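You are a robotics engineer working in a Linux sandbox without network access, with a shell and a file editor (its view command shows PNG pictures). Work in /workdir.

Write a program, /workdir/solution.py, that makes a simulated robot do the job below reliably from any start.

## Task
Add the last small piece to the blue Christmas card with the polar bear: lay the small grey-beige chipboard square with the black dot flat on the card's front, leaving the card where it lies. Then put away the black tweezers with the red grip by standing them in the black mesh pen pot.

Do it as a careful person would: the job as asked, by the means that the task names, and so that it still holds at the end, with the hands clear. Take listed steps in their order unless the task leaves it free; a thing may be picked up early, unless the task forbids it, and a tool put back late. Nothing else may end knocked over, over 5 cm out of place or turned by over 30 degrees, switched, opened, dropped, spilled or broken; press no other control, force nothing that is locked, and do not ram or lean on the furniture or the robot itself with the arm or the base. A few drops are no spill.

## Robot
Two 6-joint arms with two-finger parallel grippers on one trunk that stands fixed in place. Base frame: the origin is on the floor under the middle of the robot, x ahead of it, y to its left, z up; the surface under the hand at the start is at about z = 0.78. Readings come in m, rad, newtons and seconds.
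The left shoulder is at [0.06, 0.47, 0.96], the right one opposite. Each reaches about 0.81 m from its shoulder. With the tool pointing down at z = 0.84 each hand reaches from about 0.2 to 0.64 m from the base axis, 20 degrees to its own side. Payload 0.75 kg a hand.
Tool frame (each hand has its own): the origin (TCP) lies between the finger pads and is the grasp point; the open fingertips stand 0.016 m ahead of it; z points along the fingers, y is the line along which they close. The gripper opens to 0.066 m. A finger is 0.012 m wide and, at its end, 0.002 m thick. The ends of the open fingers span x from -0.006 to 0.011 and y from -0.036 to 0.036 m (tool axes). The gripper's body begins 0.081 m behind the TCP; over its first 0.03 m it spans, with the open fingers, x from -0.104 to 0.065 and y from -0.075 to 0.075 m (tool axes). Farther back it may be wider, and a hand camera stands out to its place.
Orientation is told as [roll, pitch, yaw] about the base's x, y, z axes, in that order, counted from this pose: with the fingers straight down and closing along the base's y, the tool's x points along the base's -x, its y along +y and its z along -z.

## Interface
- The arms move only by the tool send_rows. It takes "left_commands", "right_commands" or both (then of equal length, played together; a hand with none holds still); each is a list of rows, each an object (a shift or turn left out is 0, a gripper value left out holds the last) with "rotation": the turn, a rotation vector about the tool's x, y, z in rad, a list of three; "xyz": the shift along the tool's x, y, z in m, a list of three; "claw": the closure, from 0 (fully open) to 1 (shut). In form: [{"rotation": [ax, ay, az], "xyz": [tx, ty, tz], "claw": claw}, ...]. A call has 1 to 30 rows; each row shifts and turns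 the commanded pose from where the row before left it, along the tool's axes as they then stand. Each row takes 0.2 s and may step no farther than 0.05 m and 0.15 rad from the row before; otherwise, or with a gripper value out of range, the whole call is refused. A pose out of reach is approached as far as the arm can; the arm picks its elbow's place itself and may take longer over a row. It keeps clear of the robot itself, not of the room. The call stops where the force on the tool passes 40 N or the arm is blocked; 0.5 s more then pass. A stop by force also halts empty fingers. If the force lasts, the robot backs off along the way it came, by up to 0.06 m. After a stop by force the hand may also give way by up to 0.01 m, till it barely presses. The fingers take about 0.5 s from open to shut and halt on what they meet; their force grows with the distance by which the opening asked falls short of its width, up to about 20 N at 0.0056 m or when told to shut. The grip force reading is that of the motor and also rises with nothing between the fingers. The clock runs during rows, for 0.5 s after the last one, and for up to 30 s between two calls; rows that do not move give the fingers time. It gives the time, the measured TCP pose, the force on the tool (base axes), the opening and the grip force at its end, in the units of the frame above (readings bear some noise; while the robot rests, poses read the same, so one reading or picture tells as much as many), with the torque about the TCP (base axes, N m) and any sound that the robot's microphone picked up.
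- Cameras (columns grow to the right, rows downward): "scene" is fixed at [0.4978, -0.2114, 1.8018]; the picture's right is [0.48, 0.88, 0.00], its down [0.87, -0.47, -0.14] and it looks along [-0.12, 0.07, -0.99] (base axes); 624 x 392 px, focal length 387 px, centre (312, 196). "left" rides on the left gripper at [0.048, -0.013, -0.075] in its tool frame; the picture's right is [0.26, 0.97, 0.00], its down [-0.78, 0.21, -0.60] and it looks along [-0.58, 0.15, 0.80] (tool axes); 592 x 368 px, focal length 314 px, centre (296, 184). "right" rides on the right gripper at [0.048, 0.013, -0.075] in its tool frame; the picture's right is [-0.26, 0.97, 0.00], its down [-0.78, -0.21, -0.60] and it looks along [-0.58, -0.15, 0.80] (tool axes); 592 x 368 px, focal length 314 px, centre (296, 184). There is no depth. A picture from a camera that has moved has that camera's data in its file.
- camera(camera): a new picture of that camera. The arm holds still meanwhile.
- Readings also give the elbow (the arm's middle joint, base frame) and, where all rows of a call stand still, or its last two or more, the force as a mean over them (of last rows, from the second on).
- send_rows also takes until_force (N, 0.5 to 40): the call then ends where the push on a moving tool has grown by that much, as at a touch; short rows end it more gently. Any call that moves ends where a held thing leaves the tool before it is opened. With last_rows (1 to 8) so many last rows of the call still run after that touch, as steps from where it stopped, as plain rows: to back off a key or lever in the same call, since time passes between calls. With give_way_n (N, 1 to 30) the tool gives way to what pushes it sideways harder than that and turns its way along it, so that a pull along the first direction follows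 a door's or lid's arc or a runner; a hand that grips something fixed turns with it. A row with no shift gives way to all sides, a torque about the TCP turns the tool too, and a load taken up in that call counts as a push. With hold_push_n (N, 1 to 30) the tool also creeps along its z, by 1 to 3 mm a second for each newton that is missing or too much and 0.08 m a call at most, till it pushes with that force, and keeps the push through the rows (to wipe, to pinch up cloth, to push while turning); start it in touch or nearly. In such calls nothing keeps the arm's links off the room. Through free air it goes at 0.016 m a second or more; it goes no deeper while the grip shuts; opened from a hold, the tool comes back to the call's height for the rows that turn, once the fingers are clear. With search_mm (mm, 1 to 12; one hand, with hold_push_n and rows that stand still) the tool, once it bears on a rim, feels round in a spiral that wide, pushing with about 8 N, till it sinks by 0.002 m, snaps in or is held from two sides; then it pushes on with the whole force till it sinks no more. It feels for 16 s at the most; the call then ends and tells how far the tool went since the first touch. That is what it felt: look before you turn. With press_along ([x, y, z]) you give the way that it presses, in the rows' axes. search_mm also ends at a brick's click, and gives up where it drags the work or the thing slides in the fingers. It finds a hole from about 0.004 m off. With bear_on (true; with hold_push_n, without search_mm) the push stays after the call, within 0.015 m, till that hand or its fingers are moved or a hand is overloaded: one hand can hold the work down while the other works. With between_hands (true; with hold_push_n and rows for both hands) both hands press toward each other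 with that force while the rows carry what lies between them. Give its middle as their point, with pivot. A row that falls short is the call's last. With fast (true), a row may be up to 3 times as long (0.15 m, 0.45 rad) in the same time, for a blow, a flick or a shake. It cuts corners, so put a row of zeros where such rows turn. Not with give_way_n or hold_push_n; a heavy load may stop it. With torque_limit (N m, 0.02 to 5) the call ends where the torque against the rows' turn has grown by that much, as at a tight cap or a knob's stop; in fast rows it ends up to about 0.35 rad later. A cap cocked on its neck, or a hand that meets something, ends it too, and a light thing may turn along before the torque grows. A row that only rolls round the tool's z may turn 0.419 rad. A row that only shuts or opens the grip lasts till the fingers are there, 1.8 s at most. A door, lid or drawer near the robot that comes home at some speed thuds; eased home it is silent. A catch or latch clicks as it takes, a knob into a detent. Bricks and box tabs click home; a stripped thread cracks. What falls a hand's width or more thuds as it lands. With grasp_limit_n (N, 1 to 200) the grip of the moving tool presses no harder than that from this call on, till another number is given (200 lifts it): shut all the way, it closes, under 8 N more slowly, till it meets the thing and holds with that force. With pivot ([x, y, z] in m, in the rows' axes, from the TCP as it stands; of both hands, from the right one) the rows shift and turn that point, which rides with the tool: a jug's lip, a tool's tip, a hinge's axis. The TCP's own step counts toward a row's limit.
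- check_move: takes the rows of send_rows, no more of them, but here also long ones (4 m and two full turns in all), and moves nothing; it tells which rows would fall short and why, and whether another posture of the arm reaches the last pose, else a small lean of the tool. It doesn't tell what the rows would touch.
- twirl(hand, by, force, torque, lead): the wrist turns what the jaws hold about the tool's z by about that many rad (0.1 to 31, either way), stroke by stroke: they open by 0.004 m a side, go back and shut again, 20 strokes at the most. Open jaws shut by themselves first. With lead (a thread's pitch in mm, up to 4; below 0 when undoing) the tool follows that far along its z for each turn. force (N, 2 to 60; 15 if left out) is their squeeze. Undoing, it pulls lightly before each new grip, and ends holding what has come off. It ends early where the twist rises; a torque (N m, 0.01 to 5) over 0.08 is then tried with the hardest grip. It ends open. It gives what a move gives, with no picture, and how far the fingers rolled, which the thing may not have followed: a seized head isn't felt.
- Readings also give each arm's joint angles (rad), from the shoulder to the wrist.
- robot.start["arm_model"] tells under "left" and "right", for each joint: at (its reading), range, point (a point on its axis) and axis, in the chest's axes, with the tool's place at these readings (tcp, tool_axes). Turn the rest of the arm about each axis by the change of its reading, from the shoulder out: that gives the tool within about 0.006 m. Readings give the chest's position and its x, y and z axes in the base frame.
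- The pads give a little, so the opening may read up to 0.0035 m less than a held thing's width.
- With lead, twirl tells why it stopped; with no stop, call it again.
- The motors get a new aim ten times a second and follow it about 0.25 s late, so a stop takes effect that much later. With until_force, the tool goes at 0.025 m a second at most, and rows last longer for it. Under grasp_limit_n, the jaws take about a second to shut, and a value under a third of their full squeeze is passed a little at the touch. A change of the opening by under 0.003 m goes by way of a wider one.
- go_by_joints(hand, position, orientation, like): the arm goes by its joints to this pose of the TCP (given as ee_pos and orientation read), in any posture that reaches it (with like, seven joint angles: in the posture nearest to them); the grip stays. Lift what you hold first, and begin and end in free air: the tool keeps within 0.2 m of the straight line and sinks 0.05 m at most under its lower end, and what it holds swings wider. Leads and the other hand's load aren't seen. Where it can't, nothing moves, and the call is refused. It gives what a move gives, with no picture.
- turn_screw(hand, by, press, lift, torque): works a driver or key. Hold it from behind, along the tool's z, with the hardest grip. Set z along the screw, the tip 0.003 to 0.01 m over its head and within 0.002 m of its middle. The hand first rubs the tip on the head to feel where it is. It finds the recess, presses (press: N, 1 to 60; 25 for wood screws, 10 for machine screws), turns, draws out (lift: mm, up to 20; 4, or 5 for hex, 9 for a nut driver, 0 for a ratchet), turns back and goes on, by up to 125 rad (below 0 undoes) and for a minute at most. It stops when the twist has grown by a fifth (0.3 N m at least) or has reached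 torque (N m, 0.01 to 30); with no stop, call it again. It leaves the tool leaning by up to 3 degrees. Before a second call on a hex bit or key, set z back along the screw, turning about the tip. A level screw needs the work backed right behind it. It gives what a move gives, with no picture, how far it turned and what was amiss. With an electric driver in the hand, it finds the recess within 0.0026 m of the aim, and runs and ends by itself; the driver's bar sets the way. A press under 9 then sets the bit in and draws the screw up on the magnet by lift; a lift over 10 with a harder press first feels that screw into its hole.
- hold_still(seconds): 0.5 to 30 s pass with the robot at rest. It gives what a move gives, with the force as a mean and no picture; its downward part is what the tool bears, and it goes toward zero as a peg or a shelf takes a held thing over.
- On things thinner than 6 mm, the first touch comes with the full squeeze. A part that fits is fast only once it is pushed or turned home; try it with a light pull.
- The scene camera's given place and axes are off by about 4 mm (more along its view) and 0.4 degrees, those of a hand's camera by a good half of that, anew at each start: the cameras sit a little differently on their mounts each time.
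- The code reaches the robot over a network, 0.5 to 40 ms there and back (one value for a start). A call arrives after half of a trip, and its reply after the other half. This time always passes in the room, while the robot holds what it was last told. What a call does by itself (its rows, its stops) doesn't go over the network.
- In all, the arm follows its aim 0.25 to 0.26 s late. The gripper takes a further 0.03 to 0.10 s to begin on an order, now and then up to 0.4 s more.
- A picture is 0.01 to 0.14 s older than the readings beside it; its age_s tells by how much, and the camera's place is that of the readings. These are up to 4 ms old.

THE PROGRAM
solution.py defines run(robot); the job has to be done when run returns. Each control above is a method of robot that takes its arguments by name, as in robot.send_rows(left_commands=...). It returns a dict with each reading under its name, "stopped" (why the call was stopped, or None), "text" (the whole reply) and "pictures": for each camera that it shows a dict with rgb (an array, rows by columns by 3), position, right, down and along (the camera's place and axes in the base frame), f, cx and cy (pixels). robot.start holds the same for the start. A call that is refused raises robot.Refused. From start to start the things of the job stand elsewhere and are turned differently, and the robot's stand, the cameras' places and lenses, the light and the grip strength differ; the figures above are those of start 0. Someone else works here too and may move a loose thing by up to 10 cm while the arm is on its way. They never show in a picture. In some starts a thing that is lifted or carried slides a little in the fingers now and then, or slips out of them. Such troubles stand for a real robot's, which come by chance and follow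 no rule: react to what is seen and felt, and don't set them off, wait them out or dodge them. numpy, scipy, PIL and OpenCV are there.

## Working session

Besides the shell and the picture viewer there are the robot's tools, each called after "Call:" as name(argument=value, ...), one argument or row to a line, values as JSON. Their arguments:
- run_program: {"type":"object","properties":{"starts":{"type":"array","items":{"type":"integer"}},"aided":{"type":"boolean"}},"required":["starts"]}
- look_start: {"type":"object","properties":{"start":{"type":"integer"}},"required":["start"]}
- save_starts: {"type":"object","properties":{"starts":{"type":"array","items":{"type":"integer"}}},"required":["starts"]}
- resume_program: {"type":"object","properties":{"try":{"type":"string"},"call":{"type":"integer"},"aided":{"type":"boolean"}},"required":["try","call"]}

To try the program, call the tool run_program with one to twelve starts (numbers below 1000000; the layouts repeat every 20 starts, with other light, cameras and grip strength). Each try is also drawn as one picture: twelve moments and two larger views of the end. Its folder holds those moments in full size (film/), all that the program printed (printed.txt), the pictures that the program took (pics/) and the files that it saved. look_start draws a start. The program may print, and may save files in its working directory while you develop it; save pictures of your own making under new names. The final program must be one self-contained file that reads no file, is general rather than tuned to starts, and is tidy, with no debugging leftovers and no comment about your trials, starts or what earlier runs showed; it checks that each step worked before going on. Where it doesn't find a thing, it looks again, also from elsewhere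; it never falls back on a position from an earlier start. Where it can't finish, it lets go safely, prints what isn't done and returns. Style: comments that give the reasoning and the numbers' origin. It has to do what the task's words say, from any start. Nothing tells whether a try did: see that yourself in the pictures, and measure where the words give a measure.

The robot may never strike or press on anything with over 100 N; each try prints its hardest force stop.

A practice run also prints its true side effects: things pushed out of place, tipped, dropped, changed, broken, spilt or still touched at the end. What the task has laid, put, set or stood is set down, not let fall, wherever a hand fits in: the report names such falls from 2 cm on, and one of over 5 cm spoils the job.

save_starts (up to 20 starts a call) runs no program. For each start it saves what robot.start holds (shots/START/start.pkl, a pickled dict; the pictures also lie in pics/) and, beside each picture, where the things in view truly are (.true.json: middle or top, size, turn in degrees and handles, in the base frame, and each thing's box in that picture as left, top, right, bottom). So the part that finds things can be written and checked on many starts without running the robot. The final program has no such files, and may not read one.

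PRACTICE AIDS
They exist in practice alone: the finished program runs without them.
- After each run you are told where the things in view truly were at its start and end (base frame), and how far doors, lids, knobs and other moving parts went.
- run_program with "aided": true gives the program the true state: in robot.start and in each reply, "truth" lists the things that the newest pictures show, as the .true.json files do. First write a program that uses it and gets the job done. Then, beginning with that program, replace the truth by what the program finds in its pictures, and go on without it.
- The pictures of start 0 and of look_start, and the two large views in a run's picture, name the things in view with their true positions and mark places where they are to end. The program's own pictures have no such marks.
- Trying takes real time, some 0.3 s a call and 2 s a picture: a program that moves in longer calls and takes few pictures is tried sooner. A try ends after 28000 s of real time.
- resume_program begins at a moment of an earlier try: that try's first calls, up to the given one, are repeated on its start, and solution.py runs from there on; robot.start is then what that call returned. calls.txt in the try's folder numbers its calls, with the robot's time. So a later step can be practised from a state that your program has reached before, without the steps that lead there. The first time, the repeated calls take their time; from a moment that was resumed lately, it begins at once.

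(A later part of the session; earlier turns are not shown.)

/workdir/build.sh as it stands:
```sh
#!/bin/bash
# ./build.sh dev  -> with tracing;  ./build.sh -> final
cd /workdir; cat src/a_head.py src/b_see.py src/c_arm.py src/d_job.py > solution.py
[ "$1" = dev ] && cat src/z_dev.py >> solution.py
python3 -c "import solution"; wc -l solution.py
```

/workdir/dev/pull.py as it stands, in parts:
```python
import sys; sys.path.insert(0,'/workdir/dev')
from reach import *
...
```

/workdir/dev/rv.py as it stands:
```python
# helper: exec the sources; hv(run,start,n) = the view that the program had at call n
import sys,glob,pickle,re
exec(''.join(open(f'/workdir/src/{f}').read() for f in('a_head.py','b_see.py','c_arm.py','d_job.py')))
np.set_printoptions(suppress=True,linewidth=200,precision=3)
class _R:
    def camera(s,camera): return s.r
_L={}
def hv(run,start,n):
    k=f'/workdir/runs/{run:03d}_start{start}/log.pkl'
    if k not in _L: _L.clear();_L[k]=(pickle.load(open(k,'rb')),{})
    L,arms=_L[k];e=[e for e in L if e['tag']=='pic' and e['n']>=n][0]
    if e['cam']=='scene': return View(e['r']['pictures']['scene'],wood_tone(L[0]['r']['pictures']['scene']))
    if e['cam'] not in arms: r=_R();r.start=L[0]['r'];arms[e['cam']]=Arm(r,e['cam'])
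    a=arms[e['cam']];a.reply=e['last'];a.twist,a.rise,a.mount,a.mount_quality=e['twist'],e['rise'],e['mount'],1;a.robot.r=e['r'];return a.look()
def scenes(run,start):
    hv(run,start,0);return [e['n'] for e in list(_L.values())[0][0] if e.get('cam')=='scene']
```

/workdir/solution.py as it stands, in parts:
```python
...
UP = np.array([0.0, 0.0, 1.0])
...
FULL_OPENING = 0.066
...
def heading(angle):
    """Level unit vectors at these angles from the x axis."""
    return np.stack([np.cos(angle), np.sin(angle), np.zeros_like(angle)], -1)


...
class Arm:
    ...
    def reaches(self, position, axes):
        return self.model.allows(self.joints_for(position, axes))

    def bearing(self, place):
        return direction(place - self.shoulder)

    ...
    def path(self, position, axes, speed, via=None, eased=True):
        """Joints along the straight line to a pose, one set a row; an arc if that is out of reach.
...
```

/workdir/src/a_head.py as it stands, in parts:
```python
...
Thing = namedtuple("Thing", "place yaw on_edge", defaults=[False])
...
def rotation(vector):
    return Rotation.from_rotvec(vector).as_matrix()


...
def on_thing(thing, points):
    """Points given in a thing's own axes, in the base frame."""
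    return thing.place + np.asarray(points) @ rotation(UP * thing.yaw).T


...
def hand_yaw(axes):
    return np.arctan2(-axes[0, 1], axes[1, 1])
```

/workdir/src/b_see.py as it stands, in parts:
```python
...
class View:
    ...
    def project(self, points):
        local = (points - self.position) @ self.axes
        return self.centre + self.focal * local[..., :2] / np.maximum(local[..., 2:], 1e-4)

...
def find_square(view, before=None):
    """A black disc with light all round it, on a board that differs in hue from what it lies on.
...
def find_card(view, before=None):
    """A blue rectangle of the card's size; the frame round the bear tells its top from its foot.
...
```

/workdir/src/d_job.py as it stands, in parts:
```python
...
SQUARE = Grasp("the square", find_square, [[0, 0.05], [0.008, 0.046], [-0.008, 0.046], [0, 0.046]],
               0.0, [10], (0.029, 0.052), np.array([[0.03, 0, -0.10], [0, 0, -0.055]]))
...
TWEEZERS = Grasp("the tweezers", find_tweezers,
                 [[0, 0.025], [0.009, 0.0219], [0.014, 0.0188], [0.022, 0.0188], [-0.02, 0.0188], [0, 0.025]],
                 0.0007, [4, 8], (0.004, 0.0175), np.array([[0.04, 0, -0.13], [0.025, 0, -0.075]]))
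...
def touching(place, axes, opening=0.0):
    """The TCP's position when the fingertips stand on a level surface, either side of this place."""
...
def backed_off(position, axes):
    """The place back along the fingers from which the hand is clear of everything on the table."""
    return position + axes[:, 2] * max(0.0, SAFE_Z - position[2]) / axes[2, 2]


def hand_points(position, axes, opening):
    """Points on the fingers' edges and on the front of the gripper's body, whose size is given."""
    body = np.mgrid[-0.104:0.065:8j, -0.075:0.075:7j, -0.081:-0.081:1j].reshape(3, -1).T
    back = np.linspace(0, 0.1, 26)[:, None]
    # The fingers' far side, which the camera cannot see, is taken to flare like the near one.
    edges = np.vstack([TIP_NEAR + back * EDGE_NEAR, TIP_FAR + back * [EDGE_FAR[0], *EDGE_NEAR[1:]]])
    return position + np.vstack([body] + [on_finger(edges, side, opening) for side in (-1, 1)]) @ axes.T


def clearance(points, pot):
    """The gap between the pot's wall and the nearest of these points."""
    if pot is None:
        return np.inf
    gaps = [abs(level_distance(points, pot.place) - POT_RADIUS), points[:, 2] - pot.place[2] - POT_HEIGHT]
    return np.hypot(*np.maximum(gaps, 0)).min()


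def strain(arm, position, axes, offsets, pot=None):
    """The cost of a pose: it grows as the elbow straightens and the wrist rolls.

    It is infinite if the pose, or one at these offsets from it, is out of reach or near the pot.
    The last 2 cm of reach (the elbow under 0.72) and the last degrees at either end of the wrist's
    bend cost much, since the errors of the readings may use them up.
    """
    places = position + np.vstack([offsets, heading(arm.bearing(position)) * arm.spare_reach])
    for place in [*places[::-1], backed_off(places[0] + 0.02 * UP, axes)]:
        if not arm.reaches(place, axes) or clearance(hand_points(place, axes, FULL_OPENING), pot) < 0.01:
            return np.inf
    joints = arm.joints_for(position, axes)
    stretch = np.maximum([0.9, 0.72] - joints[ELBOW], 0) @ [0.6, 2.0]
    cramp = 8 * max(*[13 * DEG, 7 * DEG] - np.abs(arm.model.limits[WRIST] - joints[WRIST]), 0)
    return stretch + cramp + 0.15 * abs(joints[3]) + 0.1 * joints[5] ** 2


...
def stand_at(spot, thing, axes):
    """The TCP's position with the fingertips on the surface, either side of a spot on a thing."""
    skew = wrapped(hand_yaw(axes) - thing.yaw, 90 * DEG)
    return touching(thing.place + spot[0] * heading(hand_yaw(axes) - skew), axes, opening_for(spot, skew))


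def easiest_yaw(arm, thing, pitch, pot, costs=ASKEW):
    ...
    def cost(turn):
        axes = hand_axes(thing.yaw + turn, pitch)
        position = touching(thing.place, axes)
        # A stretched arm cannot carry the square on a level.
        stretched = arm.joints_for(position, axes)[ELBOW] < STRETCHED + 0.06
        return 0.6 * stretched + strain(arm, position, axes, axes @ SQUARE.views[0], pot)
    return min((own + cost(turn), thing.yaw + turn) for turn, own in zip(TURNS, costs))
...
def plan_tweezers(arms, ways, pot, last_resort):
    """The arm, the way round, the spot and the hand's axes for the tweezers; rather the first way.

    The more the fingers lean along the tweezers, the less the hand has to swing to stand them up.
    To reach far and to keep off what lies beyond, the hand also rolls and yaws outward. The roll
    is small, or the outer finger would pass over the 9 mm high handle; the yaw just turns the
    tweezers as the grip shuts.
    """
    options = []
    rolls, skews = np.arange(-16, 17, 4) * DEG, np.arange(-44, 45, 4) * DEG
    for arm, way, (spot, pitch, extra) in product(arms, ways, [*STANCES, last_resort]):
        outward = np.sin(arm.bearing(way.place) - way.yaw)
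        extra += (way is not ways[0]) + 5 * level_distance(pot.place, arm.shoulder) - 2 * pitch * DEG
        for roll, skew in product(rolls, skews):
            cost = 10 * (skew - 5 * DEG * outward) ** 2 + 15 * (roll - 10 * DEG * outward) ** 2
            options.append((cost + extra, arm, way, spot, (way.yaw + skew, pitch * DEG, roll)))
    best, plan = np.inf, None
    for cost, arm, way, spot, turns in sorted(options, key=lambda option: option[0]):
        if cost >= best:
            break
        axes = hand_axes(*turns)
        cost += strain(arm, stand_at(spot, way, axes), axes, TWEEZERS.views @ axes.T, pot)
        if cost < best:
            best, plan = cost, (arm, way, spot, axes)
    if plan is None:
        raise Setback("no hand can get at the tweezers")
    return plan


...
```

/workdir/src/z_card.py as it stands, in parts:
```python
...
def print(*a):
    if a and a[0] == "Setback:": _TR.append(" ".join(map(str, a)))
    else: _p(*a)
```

```bash
cd /workdir && python3 - <<'E'
import sys
sys.path.insert(0,'/workdir/dev'); from sub import sub
sub('d_job.py',[
("""    places = position + np.vstack([offsets, heading(arm.bearing(position)) * arm.spare_reach])
    for place in [*places[::-1], backed_off(places[0] + 0.02 * UP, axes)]:
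        if not arm.reaches(place, axes) or clearance(hand_points(place, axes, FULL_OPENING), pot) < 0.01:
            return np.inf
""","""    for place in position + np.vstack([heading(arm.bearing(position)) * arm.spare_reach, offsets]):
        if not arm.reaches(place, axes) or clearance(hand_points(place, axes, FULL_OPENING), pot) < 0.01:
            return np.inf
"""),
("""def hand_points(position, axes, opening):
""",'''def approach(grasp, position, axes):
    """From a grasp pose: the places that the hand looks from, and the one that it comes down from."""
    views = grasp.views @ axes.T
    return np.vstack([views, backed_off(position + views[0], axes) - position])


def hand_points(position, axes, opening):
'''),
("strain(arm, position, axes, axes @ SQUARE.views[0], pot)","strain(arm, position, axes, approach(SQUARE, position, axes), pot)"),
("""        cost += strain(arm, stand_at(spot, way, axes), axes, TWEEZERS.views @ axes.T, pot)
""","""        position = stand_at(spot, way, axes)
        cost += strain(arm, position, axes, approach(TWEEZERS, position, axes), pot)
"""),
])
E
./build.sh dev; cat src/z_card.py >> solution.py; sed -n '/^def surface_under/,/^def /p' src/b_see.py
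```

```text
1547 solution.py
def surface_under(view, place, radius):
    """The height of the table or of the mat, whichever shows more of round this place."""
    tones = view.plan(TABLE_Z, 0.003, place, radius)[1]
    return MAT_Z if is_mat(tones).sum() > 2 * is_wood(tones).sum() else TABLE_Z


def set_on_surface(view, point, top, radius):
```

Call:
run_program(
  starts=[233,234,235,237],
  aided=true,
)

```text
start 233: the program ran to its end; ended at 791 s after 513 calls; force stops 0; side effects: card was pushed out of place; picture: runs/078_start233/film.png
truly, at the start (base frame, m): chipboard square middle [0.378, 0.184, 0.781], turned -26.0 degrees; tweezers middle [0.688, -0.189, 0.791], turned -99.0 degrees; pen pot middle [0.393, -0.297, 0.829], turned 166.0 degrees; ribbon bow middle [0.321, 0.051, 0.783], turned to -4.5 degrees (shut -9.0, open 60.0); ribbon bow middle [0.351, 0.056, 0.786], turned to -0.0 degrees (shut -4.0, open 60.0); card front middle [0.381, 0.048, 0.782], turned to -0.0 degrees (shut 0.0, open 172.0); wax pick middle [0.587, 0.013, 0.79], turned 99.0 degrees
truly, at the end (base frame, m): chipboard square middle [0.41, -0.002, 0.785], turned -11.0 degrees; tweezers middle [0.688, -0.189, 0.791], turned -99.0 degrees; pen pot middle [0.393, -0.297, 0.829], turned 166.0 degrees
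truly, parts that move: ribbon bow turns from -9 (shut) to 60 (open) degrees: -4.5 at the start, -4.5 to -4.5 on the way, -4.5 at the end; ribbon bow turns from -4 (shut) to 60 (open) degrees: -0 at the start, -0 to -0 on the way, -0 at the end; card front turns from 0 (shut) to 172 (open) degrees: -0 at the start, -0 to -0 on the way, -0 at the end; tweezer grip turns from 0 (shut) to 4 (open) degrees: -0 at the start, -0 to -0 on the way, -0 at the end; ribbon bow turns from -4 (shut) to 60 (open) degrees: 0 at the start, 0 to 0 on the way, 0 at the end; ribbon bow turns from -9 (shut) to 60 (open) degrees: -4.3 at the start, -4.3 to -4.3 on the way, -4.3 at the end; ribbon bow turns from -4 (shut) to 60 (open) degrees: 0.1 at the start, 0.1 to 0.1 on the way, 0.1 at the end; ribbon bow turns from -4 (shut) to 60 (open) degrees: 0.3 at the start, 0.3 to 0.3 on the way, 0.3 at the end
CASE #30 (-29,11) y32 z0.785 t0 ok=True setbacks=1 card 8mm 2deg -> (-12,16) y-2 z0.785 t0
CASE #117 (-13,-44) y1 z0.788 t17 ok=True setbacks=0 card 8mm 0deg -> (-15,2) y1 z0.786 t3
CASE #176 (69,41) y32 z0.783 t6 ok=True setbacks=0 card 0mm 0deg -> (-10,11) y-1 z0.785 t0
CASE #232 (-16,-51) y-27 z0.787 t19 ok=True setbacks=2 card 20mm 1deg -> (-12,9) y-4 z0.785 t0
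CASE #356 (66,-32) y-2 z0.783 t7 ok=True setbacks=0 card 1mm 1deg -> (-12,11) y-2 z0.785 t0
CASE #411 (17,-23) y20 z0.787 t9 ok=True setbacks=0 card 4mm 0deg -> (-14,15) y-1 z0.785 t0
CASE #481 (39,-15) y-36 z0.784 t2 ok=True setbacks=0 card 7mm -1deg -> (-10,10) y-1 z0.785 t0

start 234: the program ran to its end; ended at 428 s after 296 calls; force stops 0; side effects: none; picture: runs/078_start234/film.png
truly, at the start (base frame, m): chipboard square middle [0.381, 0.2, 0.781], turned 156.0 degrees; christmas card middle [0.369, 0.012, 0.78], turned -85.0 degrees; tweezers middle [0.688, -0.189, 0.791], turned -99.0 degrees; pen pot middle [0.363, -0.388, 0.829], turned -135.0 degrees; ribbon bow middle [0.356, 0.071, 0.783], turned to -4.5 degrees (shut -9.0, open 60.0); ribbon bow middle [0.369, 0.043, 0.786], turned to -0.0 degrees (shut -4.0, open 60.0); card front middle [0.371, 0.012, 0.782], turned to -0.0 degrees (shut 0.0, open 172.0); pointed paper snowflake middle [0.608, -0.33, 0.786], turned -82.0 degrees; pick cap middle [0.641, -0.23, 0.791], turned 69.0 degrees; feathery paper snowflake middle [0.637, -0.182, 0.786], turned -72.0 degrees; wax pick middle [0.587, 0.013, 0.79], turned 99.0 degrees; pointed paper snowflake middle [0.661, -0.228, 0.786], turned -70.0 degrees; tweezer grip middle [0.686, -0.196, 0.796], turned to -0.0 degrees (shut 0.0, open 4.0)
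truly, at the end (base frame, m): chipboard square middle [0.443, -0.017, 0.785], turned 149.0 degrees; tweezers middle [0.688, -0.189, 0.791], turned -99.0 degrees; pen pot middle [0.363, -0.388, 0.829], turned -135.0 degrees; card front middle [0.395, -0.004, 0.782], turned to -0.0 degrees (shut 0.0, open 172.0); wax pick middle [0.587, 0.013, 0.79], turned 99.0 degrees; pick cap middle [0.641, -0.23, 0.791], turned 69.0 degrees; tweezer grip middle [0.686, -0.196, 0.796], turned to -0.0 degrees (shut 0.0, open 4.0); nozzle cap middle [0.728, -0.147, 0.811], turned -10.0 degrees; glue bottle middle [0.73, -0.219, 0.811], turned 0.0 degrees; sequin box lid middle [0.777, -0.183, 0.796], turned to -0.0 degrees (shut 0.0, open 150.0)
truly, parts that move: ribbon bow turns from -9 (shut) to 60 (open) degrees: -4.5 at the start, -4.5 to -4.5 on the way, -4.5 at the end; ribbon bow turns from -4 (shut) to 60 (open) degrees: -0 at the start, -0 to -0 on the way, -0 at the end; card front turns from 0 (shut) to 172 (open) degrees: -0 at the start, -0 to -0 on the way, -0 at the end; tweezer grip turns from 0 (shut) to 4 (open) degrees: -0 at the start, -0 to -0 on the way, -0 at the end; sequin box lid turns from 0 (shut) to 150 (open) degrees: -0 at the start, -0 to -0 on the way, -0 at the end; ribbon bow turns from -4 (shut) to 60 (open) degrees: 0 at the start, 0 to 0 on the way, 0 at the end; ribbon bow turns from -9 (shut) to 60 (open) degrees: -4.5 at the start, -4.5 to -4.5 on the way, -4.5 at the end; ribbon bow turns from -4 (shut) to 60 (open) degrees: 0.1 at the start, 0.1 to 0.1 on the way, 0.1 at the end
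CASE #30 (8,44) y-0 z0.783 t8 ok=True setbacks=0 card 5mm 0deg -> (-11,8) y5 z0.785 t0
CASE #89 (14,-34) y-31 z0.788 t10 ok=True setbacks=0 card 11mm 1deg -> (-15,2) y4 z0.786 t2
CASE #154 (-28,38) y3 z0.785 t8 ok=True setbacks=0 card 6mm -0deg -> (-9,15) y-5 z0.785 t0
CASE #228 (30,-13) y1 z0.785 t3 ok=True setbacks=0 card 10mm 0deg -> (-13,12) y2 z0.785 t0
CASE #287 (-47,17) y-36 z0.785 t0 ok=False setbacks=4 card 0mm 0deg -> (-47,17) y-36 z0.785 t0
CASE could not be set up

start 235: the program ran to its end; ended at 839 s after 542 calls; force stops 0; side effects: none; picture: runs/078_start235/film.png
truly, at the start (base frame, m): chipboard square middle [0.376, 0.131, 0.781], turned -87.0 degrees; tweezers middle [0.688, -0.189, 0.791], turned -99.0 degrees; pen pot middle [0.325, -0.316, 0.829], turned -51.0 degrees; ribbon bow middle [0.356, -0.03, 0.786], turned to -0.0 degrees (shut -4.0, open 60.0); ribbon bow middle [0.336, -0.053, 0.783], turned to -4.5 degrees (shut -9.0, open 60.0); card front middle [0.384, -0.017, 0.782], turned to -0.0 degrees (shut 0.0, open 172.0); wax pick middle [0.587, 0.013, 0.79], turned 99.0 degrees; pointed paper snowflake middle [0.608, -0.33, 0.786], turned -82.0 degrees; pick cap middle [0.641, -0.229, 0.791], turned 69.0 degrees; feathery paper snowflake middle [0.637, -0.182, 0.786], turned -72.0 degrees
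truly, at the end (base frame, m): chipboard square middle [0.397, -0.014, 0.786], turned -46.0 degrees; tweezers middle [0.688, -0.189, 0.791], turned -99.0 degrees; pen pot middle [0.325, -0.316, 0.829], turned -51.0 degrees; card offcut middle [0.525, 0.594, 0.784], turned -95.0 degrees; card offcut middle [0.525, 0.618, 0.784], turned -91.0 degrees; scrap tray middle [0.525, 0.63, 0.792], turned -90.0 degrees; card offcut middle [0.525, 0.642, 0.784], turned -87.0 degrees; card offcut middle [0.525, 0.666, 0.784], turned -83.0 degrees
truly, parts that move: ribbon bow turns from -4 (shut) to 60 (open) degrees: -0 at the start, -0 to -0 on the way, -0 at the end; ribbon bow turns from -9 (shut) to 60 (open) degrees: -4.5 at the start, -4.5 to -4.5 on the way, -4.5 at the end; card front turns from 0 (shut) to 172 (open) degrees: -0 at the start, -0 to -0 on the way, -0 at the end; tweezer grip turns from 0 (shut) to 4 (open) degrees: -0 at the start, -0 to -0 on the way, -0 at the end; ribbon bow turns from -4 (shut) to 60 (open) degrees: 0 at the start, 0 to 0 on the way, 0 at the end; ribbon bow turns from -9 (shut) to 60 (open) degrees: -3.9 at the start, -3.9 to -3.9 on the way, -3.9 at the end; ribbon bow turns from -4 (shut) to 60 (open) degrees: 0.1 at the start, 0.1 to 0.1 on the way, 0.1 at the end; ribbon bow turns from -9 (shut) to 60 (open) degrees: -3.9 at the start, -3.9 to -3.9 on the way, -3.9 at the end
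CASE #27 (-50,-0) y-16 z0.784 t4 ok=True setbacks=0 card 7mm -0deg -> (-20,11) y2 z0.785 t0
CASE #88 (41,-73) y-19 z0.783 t7 ok=True setbacks=0 card 6mm -0deg -> (-21,13) y3 z0.785 t1
CASE #145 (-2,46) y40 z0.783 t6 ok=True setbacks=0 card 9mm 0deg -> (-14,11) y-1 z0.785 t0
CASE #204 (35,-47) y-9 z0.785 t8 ok=True setbacks=0 card 0mm -1deg -> (-19,13) y2 z0.785 t0
CASE #262 (36,9) y8 z0.784 t1 ok=True setbacks=0 card 5mm 0deg -> (-20,10) y1 z0.785 t0
CASE #348 (-16,-61) y27 z0.785 t14 ok=True setbacks=0 card 6mm 3deg -> (-25,15) y-1 z0.785 t0
CASE #404 (-0,-77) y-5 z0.784 t10 ok=False setbacks=4 card 5mm -3deg -> (-15,-6) y10 z0.786 t4

start 237: the program ran to its end; ended at 755 s after 497 calls; force stops 0; side effects: none; picture: runs/078_start237/film.png
truly, at the start (base frame, m): chipboard square middle [0.384, 0.159, 0.781], turned 25.0 degrees; tweezers middle [0.688, -0.189, 0.791], turned -99.0 degrees; pen pot middle [0.371, -0.299, 0.829], turned -89.0 degrees; card front middle [0.381, -0.073, 0.782], turned to -0.0 degrees (shut 0.0, open 172.0); ribbon bow middle [0.41, -0.061, 0.786], turned to -0.0 degrees (shut -4.0, open 60.0); ribbon bow middle [0.431, -0.039, 0.783], turned to -4.5 degrees (shut -9.0, open 60.0); wax pick middle [0.587, 0.013, 0.79], turned 99.0 degrees
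truly, at the end (base frame, m): chipboard square middle [0.321, -0.104, 0.785], turned -151.0 degrees; tweezers middle [0.688, -0.189, 0.791], turned -99.0 degrees; pen pot middle [0.371, -0.299, 0.829], turned -89.0 degrees
truly, parts that move: card front turns from 0 (shut) to 172 (open) degrees: -0 at the start, -0 to -0 on the way, -0 at the end; ribbon bow turns from -4 (shut) to 60 (open) degrees: -0 at the start, -4 to -0 on the way, -4 at the end; ribbon bow turns from -9 (shut) to 60 (open) degrees: -4.5 at the start, -4.5 to -3.1 on the way, -3.1 at the end; tweezer grip turns from 0 (shut) to 4 (open) degrees: -0 at the start, -0 to -0 on the way, -0 at the end; sequin box lid turns from 0 (shut) to 150 (open) degrees: -0 at the start, -0 to -0 on the way, -0 at the end; ribbon bow turns from -9 (shut) to 60 (open) degrees: -4.5 at the start, -4.5 to -4.5 on the way, -4.5 at the end; ribbon bow turns from -4 (shut) to 60 (open) degrees: -4 at the start, -4 to -4 on the way, -4 at the end; ribbon bow turns from -9 (shut) to 60 (open) degrees: -3.3 at the start, -3.4 to -3.3 on the way, -3.4 at the end
CASE #27 (29,-10) y23 z0.785 t3 ok=True setbacks=0 card 10mm 1deg -> (-12,18) y2 z0.785 t0
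CASE #94 (-7,-17) y-30 z0.787 t6 ok=True setbacks=0 card 7mm 0deg -> (-13,16) y0 z0.785 t0
CASE #162 (21,36) y-3 z0.784 t7 ok=True setbacks=0 card 4mm 0deg -> (-11,14) y1 z0.785 t0
CASE #233 (-11,-29) y28 z0.789 t10 ok=True setbacks=0 card 7mm 1deg -> (-14,15) y-1 z0.785 t0
CASE #296 (-31,-10) y17 z0.785 t1 ok=True setbacks=0 card 5mm 1deg -> (-12,12) y1 z0.785 t0
CASE #391 (-4,-20) y16 z0.788 t7 ok=True setbacks=0 card 9mm 0deg -> (-12,18) y1 z0.785 t0
CASE #459 (-38,-8) y-16 z0.785 t0 ok=True setbacks=0 card 7mm -0deg -> (-10,20) y2 z0.785 t0
```

```bash
cd /workdir && grep -A28 "CASE #228" runs/078_start234/trace.txt | cut -c1-130; echo; grep -A400 "CASE #348" runs/078_start235/trace.txt | grep "Setback\|chipb\|find_\|level" | sed -e 's/deg \[[^]]*\]//' -e 's/F \[[^]]*\]//' | cut -c1-150 | tail -60
```

```text
CASE #228 (30,-13) y1 z0.785 t3 ok=True setbacks=0 card 10mm 0deg -> (-13,12) y2 z0.785 t0
    find_square [418.2  -6.4 780. ] y190.0
    find_card [404.   2. 780.] y184.0
    find_pot [ 374. -378.  780.] y0.0
#265(1) t399.8 l move to [0.4004 0.0942 0.93  ] err [ 1.2 -1.  -0.1] deg [ 0.  -0.1  0.5] F [-10.7, 11.3, 0.2] w66.0/0.1  
#266(1) t401.1 l move to [0.4053 0.0667 0.8776] err [ 0.6 -0.1 -0.6] deg [-0.  -0.   0.5] F [-10.3, 11.4, 2.6] w66.0/0.0  
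#267(1) t401.1 l look  w66.0/0.0  
    find_square [404.9  -8.  784. ] y183.7
#268(1) t402.7 l move to [0.4002 0.0183 0.8519] err [ 0.5 -0.5 -0.1] deg [-0.1 -0.2 -0.2] F [-10.8, 14.3, 2.2] w66.0/0.1  
#269(1) t402.7 l look  w66.0/0.1  
    find_square [406.3 -10.6 784. ] y183.6
#269(0) t402.7 l level twist [-0.9  1.7  2.3] rise 1.5 w66.0/0.1  
    find_square [405.9 -13.  784. ] y186.7
#270(1) t404.9 l set_opening  w50.0/0.0  
#271(1) t406.9 l move to [ 0.4059 -0.0121  0.8167] err [-0.6 -1.   0.1] deg [-0.2  0.1 -0.1] F [-12.8, 16.2, 2.9] w50.0/0.0  
#272(1) t406.9 l look  w50.0/0.0  
    find_square [405.9 -13.  784. ] y186.6
#275(3) t411.1 l touch_down to [ 0.406  -0.0121  0.8037] err [ 1.1 -2.3 -1.2] deg [-0.3 -0.5 -0.3] F [-2.4, 1.3, 1.6] w49.8/0.1  c
#276(1) t411.1 l look  w49.8/0.1  
    find_square [409.  -17.5 784. ] y186.9
#277(1) t413.3 l set_opening  w32.4/10.3  chipboar[0.409, -0.015, 0.785] y-174.0 t0 card fro[0.395, -0.004, 0.782] yNone tNone
#278(1) t414.2 l set_opening  w32.4/10.1  
#278(2) t414.2 l grip  w32.4/10.1  
#279(1) t415.8 l move to [ 0.4076 -0.0147  0.8268] err [ 0.9  0.6 -1.5] deg [ 0.3 -0.1  0.1] F [-0.7, 1.2, -8.1] w32.4/10.1  chipb
#280(1) t417.7 l move to [ 0.4571 -0.0087  0.8224] err [-1.  -1.3 -1.5] deg [0.1 0.  0.1] F [-18.0, 16.8, 1.5] w32.4/10.1  chipboa
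#281(1) t417.7 l look  w32.4/10.1  
    find_card [392.  -4. 780.] y181.0
#282(1) t419.1 l move to [ 0.4445 -0.0174  0.8224] err [ 0.6 -0.2  1.1] deg [ 0.  -0.  -0.3] F [-9.2, 10.3, -2.8] w32.4/10.4  chip
#283(1) t419.1 l look  w32.4/10.4  

    find_square [346.2 -74.8 780. ] y306.0
#431(1) t663.0 r set_opening  w34.9/8.7  chipboar[0.345, -0.072, 0.784] y-58.0 t9
#433(1) t665.1 r move to [ 0.3399 -0.0656  0.8208] err [ 0.5  0.1 -8.2]   w24.8/0.0 ! chipboar[0.343, -0.073, 0.783] y-57.0 t6
Setback: stopped in row 4 (right hand): the held thing left the tool; the commanded pose is now the measured one
    find_square None
    find_square None
    find_square None
    find_square [ 355.8 -102.8  780. ] y304.9
    find_card [410. -20. 780.] y308.0
    find_pot [ 326. -312.  780.] y0.0
    find_square [342.3 -82.7 780. ] y304.0
    find_square [343.3 -79.5 780. ] y304.5
#456(0) t703.6 r level twist [ 2.3 -0.5 -0.2] rise 1.0 w66.1/0.1  
    find_square [343.9 -75.6 780. ] y304.3
    find_square [344.  -75.7 780. ] y304.9
#462(2) t713.0 r touch_down to [ 0.3431 -0.0732  0.7977] err [1.5 2.3 5.4]   w55.4/0.1  chipboar[0.343, -0.073, 0.783] y-56.0 t8
#463(1) t714.4 r move to [ 0.3446 -0.0709  0.8161] err [ 0.9  1.  -0.6]   w55.8/0.2  chipboar[0.343, -0.073, 0.783] y-55.0 t8 card fro[0.409, -0.024, 
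    find_square [344.2 -75.4 780. ] y306.2
#468(2) t720.2 r touch_down to [ 0.3388 -0.0662  0.7977] err [0.5 1.1 4.8]   w50.2/0.0  chipboar[0.342, -0.072, 0.783] y-55.0 t7
    find_square [344.  -77.7 780. ] y307.4
#470(1) t724.0 r set_opening  w0.0/2.1  chipboar[0.342, -0.073, 0.783] y-55.0 t6
Setback: the fingers are 0 mm apart and do not hold the square
    find_square None
    find_square None
    find_square None
    find_square [ 354.2 -101.4  780. ] y305.9
    find_card [410. -20. 780.] y308.0
    find_pot [ 328. -312.  780.] y0.0
    find_square [340.9 -81.7 780. ] y304.5
    find_square [342.1 -79.2 780. ] y305.3
#491(0) t759.1 r level twist [ 2.   0.1 -0.7] rise 1.6 w66.1/0.1  
    find_square [342.6 -75.7 780. ] y303.9
    find_square [342.9 -75.2 780. ] y304.1
#496(2) t766.8 r touch_down to [ 0.344  -0.0728  0.7977] err [0.6 0.  1.7]   w61.4/0.0  chipboar[0.341, -0.073, 0.783] y-56.0 t6 card fro[0.409, -0.02
    find_square [342.5 -75.9 780. ] y303.4
#498(1) t770.2 r set_opening  w32.2/8.6  chipboar[0.337, -0.085, 0.782] y-27.0 t2 card fro[0.406, -0.022, 0.782] yNone tNone
#500(1) t772.7 r move to [ 0.3455 -0.0723  0.821 ] err [ 0.3  0.1 -0.4]   w32.2/8.5  chipboar[0.337, -0.085, 0.804] y-27.0 t2
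#501(1) t776.3 r move to [ 0.4121 -0.0006  0.8207] err [-1.6 -0.6 -0.6]   w32.2/8.3  chipboar[0.396, -0.009, 0.804] y-52.0 t2
    find_card [404. -26. 780.] y305.0
#503(1) t778.0 r move to [ 0.4071 -0.0066  0.8097] err [0.6 1.2 2.4]   w32.2/8.5  chipboar[0.392, -0.013, 0.796] y-52.0 t2
#506(3) t782.0 r touch_down to [ 0.4071 -0.0066  0.8027] err [ 0.4  1.4 -2.4]   w32.4/9.1  chipboar[0.393, -0.013, 0.786] y-52.0 t5 card fro[0.407, -0
#507(1) t783.1 r move to [ 0.4075 -0.0052  0.8013] err [-0.7 -0.6  0.2]   w32.4/9.3  chipboar[0.392, -0.013, 0.788] y-52.0 t5
#508(1) t784.7 r set_opening  w41.4/0.0  chipboar[0.392, -0.013, 0.787] y-52.0 t5
    find_square [393.6 -18.3 785. ] y307.5
    find_card [408. -28. 780.] y302.0
Setback: the square does not lie at its place on the card
    find_square [391.3  -9.2 786. ] y304.9
    find_card [406. -16. 780.] y304.0
    find_pot [ 326. -312.  780.] y0.0
    find_square [392.7 -27.2 786. ] y311.1
    find_square [389.3 -24.4 786. ] y310.9
#520(0) t806.6 l level twist [ 2.3  1.9 -0.5] rise -0.5 w66.1/0.0  
    find_square [386.8 -21.3 786. ] y310.3
    find_square [387.9 -21.  786. ] y310.6
#529(3) t819.7 l touch_down to [ 0.3903 -0.0223  0.8053] err [-0.2 -1.2 -1.4]   w49.5/0.0  chipboar[0.393, -0.015, 0.787] y-51.0 t5 card fro[0.408, -0
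    find_square [389.9 -23.4 786. ] y311.2
#531(1) t823.8 l set_opening  w0.0/0.2  chipboar[0.395, -0.015, 0.787] y-51.0 t8 card fro[0.409, -0.024, 0.782] yNone tNone
Setback: the fingers are 0 mm apart and do not hold the square
#534(1) t826.8 l set_opening  w20.0/0.1  chipboar[0.397, -0.014, 0.786] y-46.0 t3 card fro[0.41, -0.023, 0.782] yNone tNone
#535(1) t827.9 l move to [ 0.3907 -0.0231  0.8094] err [-0.1  0.2  0.3]   w20.0/0.1  chipboar[0.397, -0.014, 0.786] y-46.0 t4
```

```bash
cd /workdir && grep -A60 "CASE #228" runs/078_start234/trace.txt | tail -30| cut -c1-130; cat > /tmp/c.py <<'E'
exec(open('/workdir/dev/rv.py').read())
ims=[]
for run,start,n0 in ((78,234,288),(78,235,440)):
    n=[k for k in scenes(run,start) if k>=n0][0];v=hv(run,start,n);c=find_card(v);print(n,c,find_square(v))
    L=list(_L.values())[0][0];e=[e for e in L if e['tag']=='pic' and e['n']>=n][0]
    g=np.mgrid[-100:100:0.4,-100:100:0.4,0:1].reshape(3,500,500).transpose(1,2,0)*0.001
    uv=v.project(on_thing(c,g+UP*0.004)).astype('float32')
    im=cv2.remap(e['r']['pictures'][e['cam']]['rgb'][...,::-1].copy(),uv[...,0],uv[...,1],cv2.INTER_CUBIC)
    ims.append(im)
cv2.imwrite('/tmp/a.png',np.hstack(ims))
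E
python3 /tmp/c.py
```

```text
#285(1) t424.9 l set_opening  w55.4/0.1  chipboar[0.443, -0.017, 0.785] y149.0 t0
#286(1) t426.2 l move to [ 0.4437 -0.0168  0.8267] err [-0.9  0.5 -2.5] deg [ 0.1  0.1 -0.1] F [-2.1, 1.7, -8.7] w55.4/0.1  
#286(0) t426.2 l move to [0.472  0.0317 0.93  ] err [ -29.2  -48.  -105.8] deg [0. 0. 0.] F [-2.1, 1.7, -8.7] w55.4/0.1 ! 
#286(0) t426.2 l move to [0.472  0.0317 0.93  ] err [ -29.2  -48.  -105.8] deg [0. 0. 0.] F [-2.1, 1.7, -8.7] w55.4/0.1 ! 
#286(0) t426.2 l move to [0.472  0.0317 0.93  ] err [ -29.2  -48.  -105.8] deg [0. 0. 0.] F [-2.1, 1.7, -8.7] w55.4/0.1 ! 
    find_square [454.5 -12.4 780. ] y149.7
#288(0) t426.2 l move to [0.472  0.0317 0.93  ] err [ -29.2  -48.  -105.8] deg [0. 0. 0.] F [-2.1, 1.7, -8.7] w55.4/0.1 ! 
Setback: the left hand cannot reach [0.472 0.032 0.93 ]
#288(0) t426.2 l move to [0.472  0.0317 0.93  ] err [ -29.2  -48.  -105.8] deg [0. 0. 0.] F [-2.1, 1.7, -8.7] w55.4/0.1 ! 
#288(0) t426.2 l move to [0.472  0.0317 0.93  ] err [ -29.2  -48.  -105.8] deg [0. 0. 0.] F [-2.1, 1.7, -8.7] w55.4/0.1 ! 
#288(0) t426.2 l move to [0.472  0.0317 0.93  ] err [ -29.2  -48.  -105.8] deg [0. 0. 0.] F [-2.1, 1.7, -8.7] w55.4/0.1 ! 
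#288(0) t426.2 l move to [0.472  0.0317 0.93  ] err [ -29.2  -48.  -105.8] deg [0. 0. 0.] F [-2.1, 1.7, -8.7] w55.4/0.1 ! 
    find_square [454.6 -12.3 780. ] y150.0
#289(0) t426.2 l move to [0.472  0.0317 0.93  ] err [ -29.2  -48.  -105.8] deg [0. 0. 0.] F [-2.1, 1.7, -8.7] w55.4/0.1 ! 
Setback: the left hand cannot reach [0.472 0.032 0.93 ]
#289(0) t426.2 l move to [0.472  0.0317 0.93  ] err [ -29.2  -48.  -105.8] deg [0. 0. 0.] F [-2.1, 1.7, -8.7] w55.4/0.1 ! 
#289(0) t426.2 l move to [0.472  0.0317 0.93  ] err [ -29.2  -48.  -105.8] deg [0. 0. 0.] F [-2.1, 1.7, -8.7] w55.4/0.1 ! 
#289(0) t426.2 l move to [0.472  0.0317 0.93  ] err [ -29.2  -48.  -105.8] deg [0. 0. 0.] F [-2.1, 1.7, -8.7] w55.4/0.1 ! 
#289(0) t426.2 l move to [0.472  0.0317 0.93  ] err [ -29.2  -48.  -105.8] deg [0. 0. 0.] F [-2.1, 1.7, -8.7] w55.4/0.1 ! 
    find_square [454.5 -12.5 780. ] y150.0
#290(0) t426.2 l move to [0.472  0.0317 0.93  ] err [ -29.2  -48.  -105.8] deg [0. 0. 0.] F [-2.1, 1.7, -8.7] w55.4/0.1 ! 
Setback: the left hand cannot reach [0.472 0.032 0.93 ]
#290(0) t426.2 l move to [0.472  0.0317 0.93  ] err [ -29.2  -48.  -105.8] deg [0. 0. 0.] F [-2.1, 1.7, -8.7] w55.4/0.1 ! 
#290(0) t426.2 l move to [0.472  0.0317 0.93  ] err [ -29.2  -48.  -105.8] deg [0. 0. 0.] F [-2.1, 1.7, -8.7] w55.4/0.1 ! 
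#290(0) t426.2 l move to [0.472  0.0317 0.93  ] err [ -29.2  -48.  -105.8] deg [0. 0. 0.] F [-2.1, 1.7, -8.7] w55.4/0.1 ! 
#290(0) t426.2 l move to [0.472  0.0317 0.93  ] err [ -29.2  -48.  -105.8] deg [0. 0. 0.] F [-2.1, 1.7, -8.7] w55.4/0.1 ! 
    find_square [454.5 -12.5 780. ] y149.8
#291(0) t426.2 l move to [0.472  0.0317 0.93  ] err [ -29.2  -48.  -105.8] deg [0. 0. 0.] F [-2.1, 1.7, -8.7] w55.4/0.1 ! 
Setback: the left hand cannot reach [0.472 0.032 0.93 ]
#291(0) t426.2 l move to [0.472  0.0317 0.93  ] err [ -29.2  -48.  -105.8] deg [0. 0. 0.] F [-2.1, 1.7, -8.7] w55.4/0.1 ! 
288 Thing(place=array([ 0.408, -0.002,  0.78 ]), yaw=np.float64(0.06981317007977318), on_edge=False) Thing(place=array([ 0.455, -0.012,  0.78 ]), yaw=np.float64(2.613082821057874), on_edge=False)
445 Thing(place=array([ 0.41, -0.02,  0.78]), yaw=np.float64(5.375614096142535), on_edge=False) None
```

View /tmp/a.png

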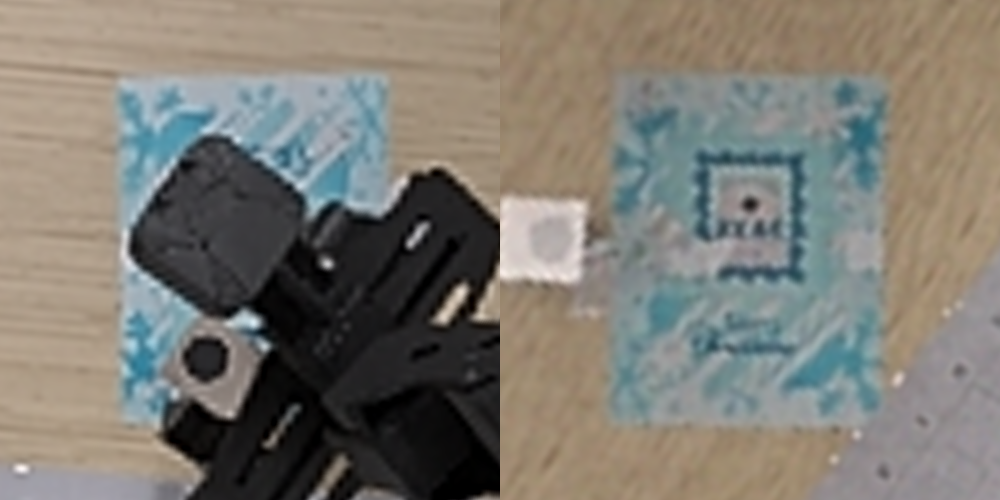

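```bash
cd /workdir && cat > dev/theld.py <<'E'
exec(open('/workdir/dev/rv.py').read())
import os
from multiprocessing import Pool
def one(d):
    run,start=int(d.split('/')[-1][:3]),int(d.split('start')[-1]);hv(run,start,0);L=list(_L.values())[0][0];out=[]
    for e in L:
        if e['tag']=='pic' and e['cam']!='scene' and 0.029<e['last'][e['cam']+'_width']<0.05 and e['last'][e['cam']+'_grasp_force']>5:
            v=hv(run,start,e['n']);p,A=v.hand;tips=Thing(p-touching(0,A),0.);s=find_square(v,tips)
            out.append('None#%d'%e['n'] if s is None else str(np.round(((s.place-tips.place)@rotation(UP*hand_yaw(A)))[:2]*1e3).astype(int)))
    return f'{run}:{start} '+''.join(out)
with Pool(8) as P: print(' | '.join(P.map(one,sorted(sum((glob.glob(f'/workdir/runs/{r}_*') for r in sys.argv[1:]),[])))))
E
nproc; python3 dev/theld.py 064 067 068 076 078
```

```text
2
64:194 [1 0][0 0] | 64:195 [1 0] | 64:196 [-1  0] | 64:197 [1 0] | 64:198 [2 0] | 64:199 [-2  0][-2  0] | 64:200 [-1  0] | 64:201 [-1  0] | 64:202 [1 0] | 64:203 [1 0] | 64:204 [0 0] | 64:205 [0 0][0 0] | 67:206 [1 0] | 67:207 [-1  1][-1 -2] | 67:208 None#22 | 67:209 [-6  1][-6  1] | 67:210 [1 0][1 0] | 67:211 [-1  0] | 67:212 [0 0][0 0] | 67:213 [-1  0] | 67:214 [0 0] | 67:215 [0 0] | 67:216 [0 0] | 67:217 [2 0] | 68:207 [1 0][0 0] | 68:208 None#24 | 68:209 [2 0][2 0] | 68:218 [1 0][1 0] | 68:219 [-2  0][-2  0] | 68:220 [-1  0] | 68:221 [1 0] | 68:222 [-19   1][-19   1][2 0] | 68:223 [-3  0] | 68:224 [2 0] | 68:225 [2 0] | 68:226 [-1  0] | 76:227 [3 0] | 76:228 [3 0] | 76:229 [1 0] | 76:230  | 76:231 [-3  0] | 76:232 [1 0] | 76:233 [0 0] | 76:234 [1 1] | 76:235 [-1  0] | 76:236 [1 0] | 76:237 [3 0] | 76:238 [1 0] | 78:233 [1 0][2 1][2 0][-9  1][1 0][ 1 -1][3 0][-17   1][-1  2][-1  1][ 2 -1][1 0][ 2 -1][2 0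][-1  0] | 78:234 [0 0][0 0][1 2][1 1][2 3][-6  0][-6  1]None#147None#172None#174[6 0][1 0][2 0][2 0][2 1] | 78:235 [-1  0][-2  0][3 0][ 0 -2][2 0][ 3 -1][3 0][-3  1][-4  0][0 1][2 0][2 0][-7 -1][0 0][-14   0] | 78:237 [1 0][-5  0][1 0][-2 -1][-2  0][1 0][-1 -1][-1  0][2 0][3 0][ 2 -1][ 2 -4][1 0][1 0][5 0][-5  0][-5  0][ 8 -1][-4  0]
```

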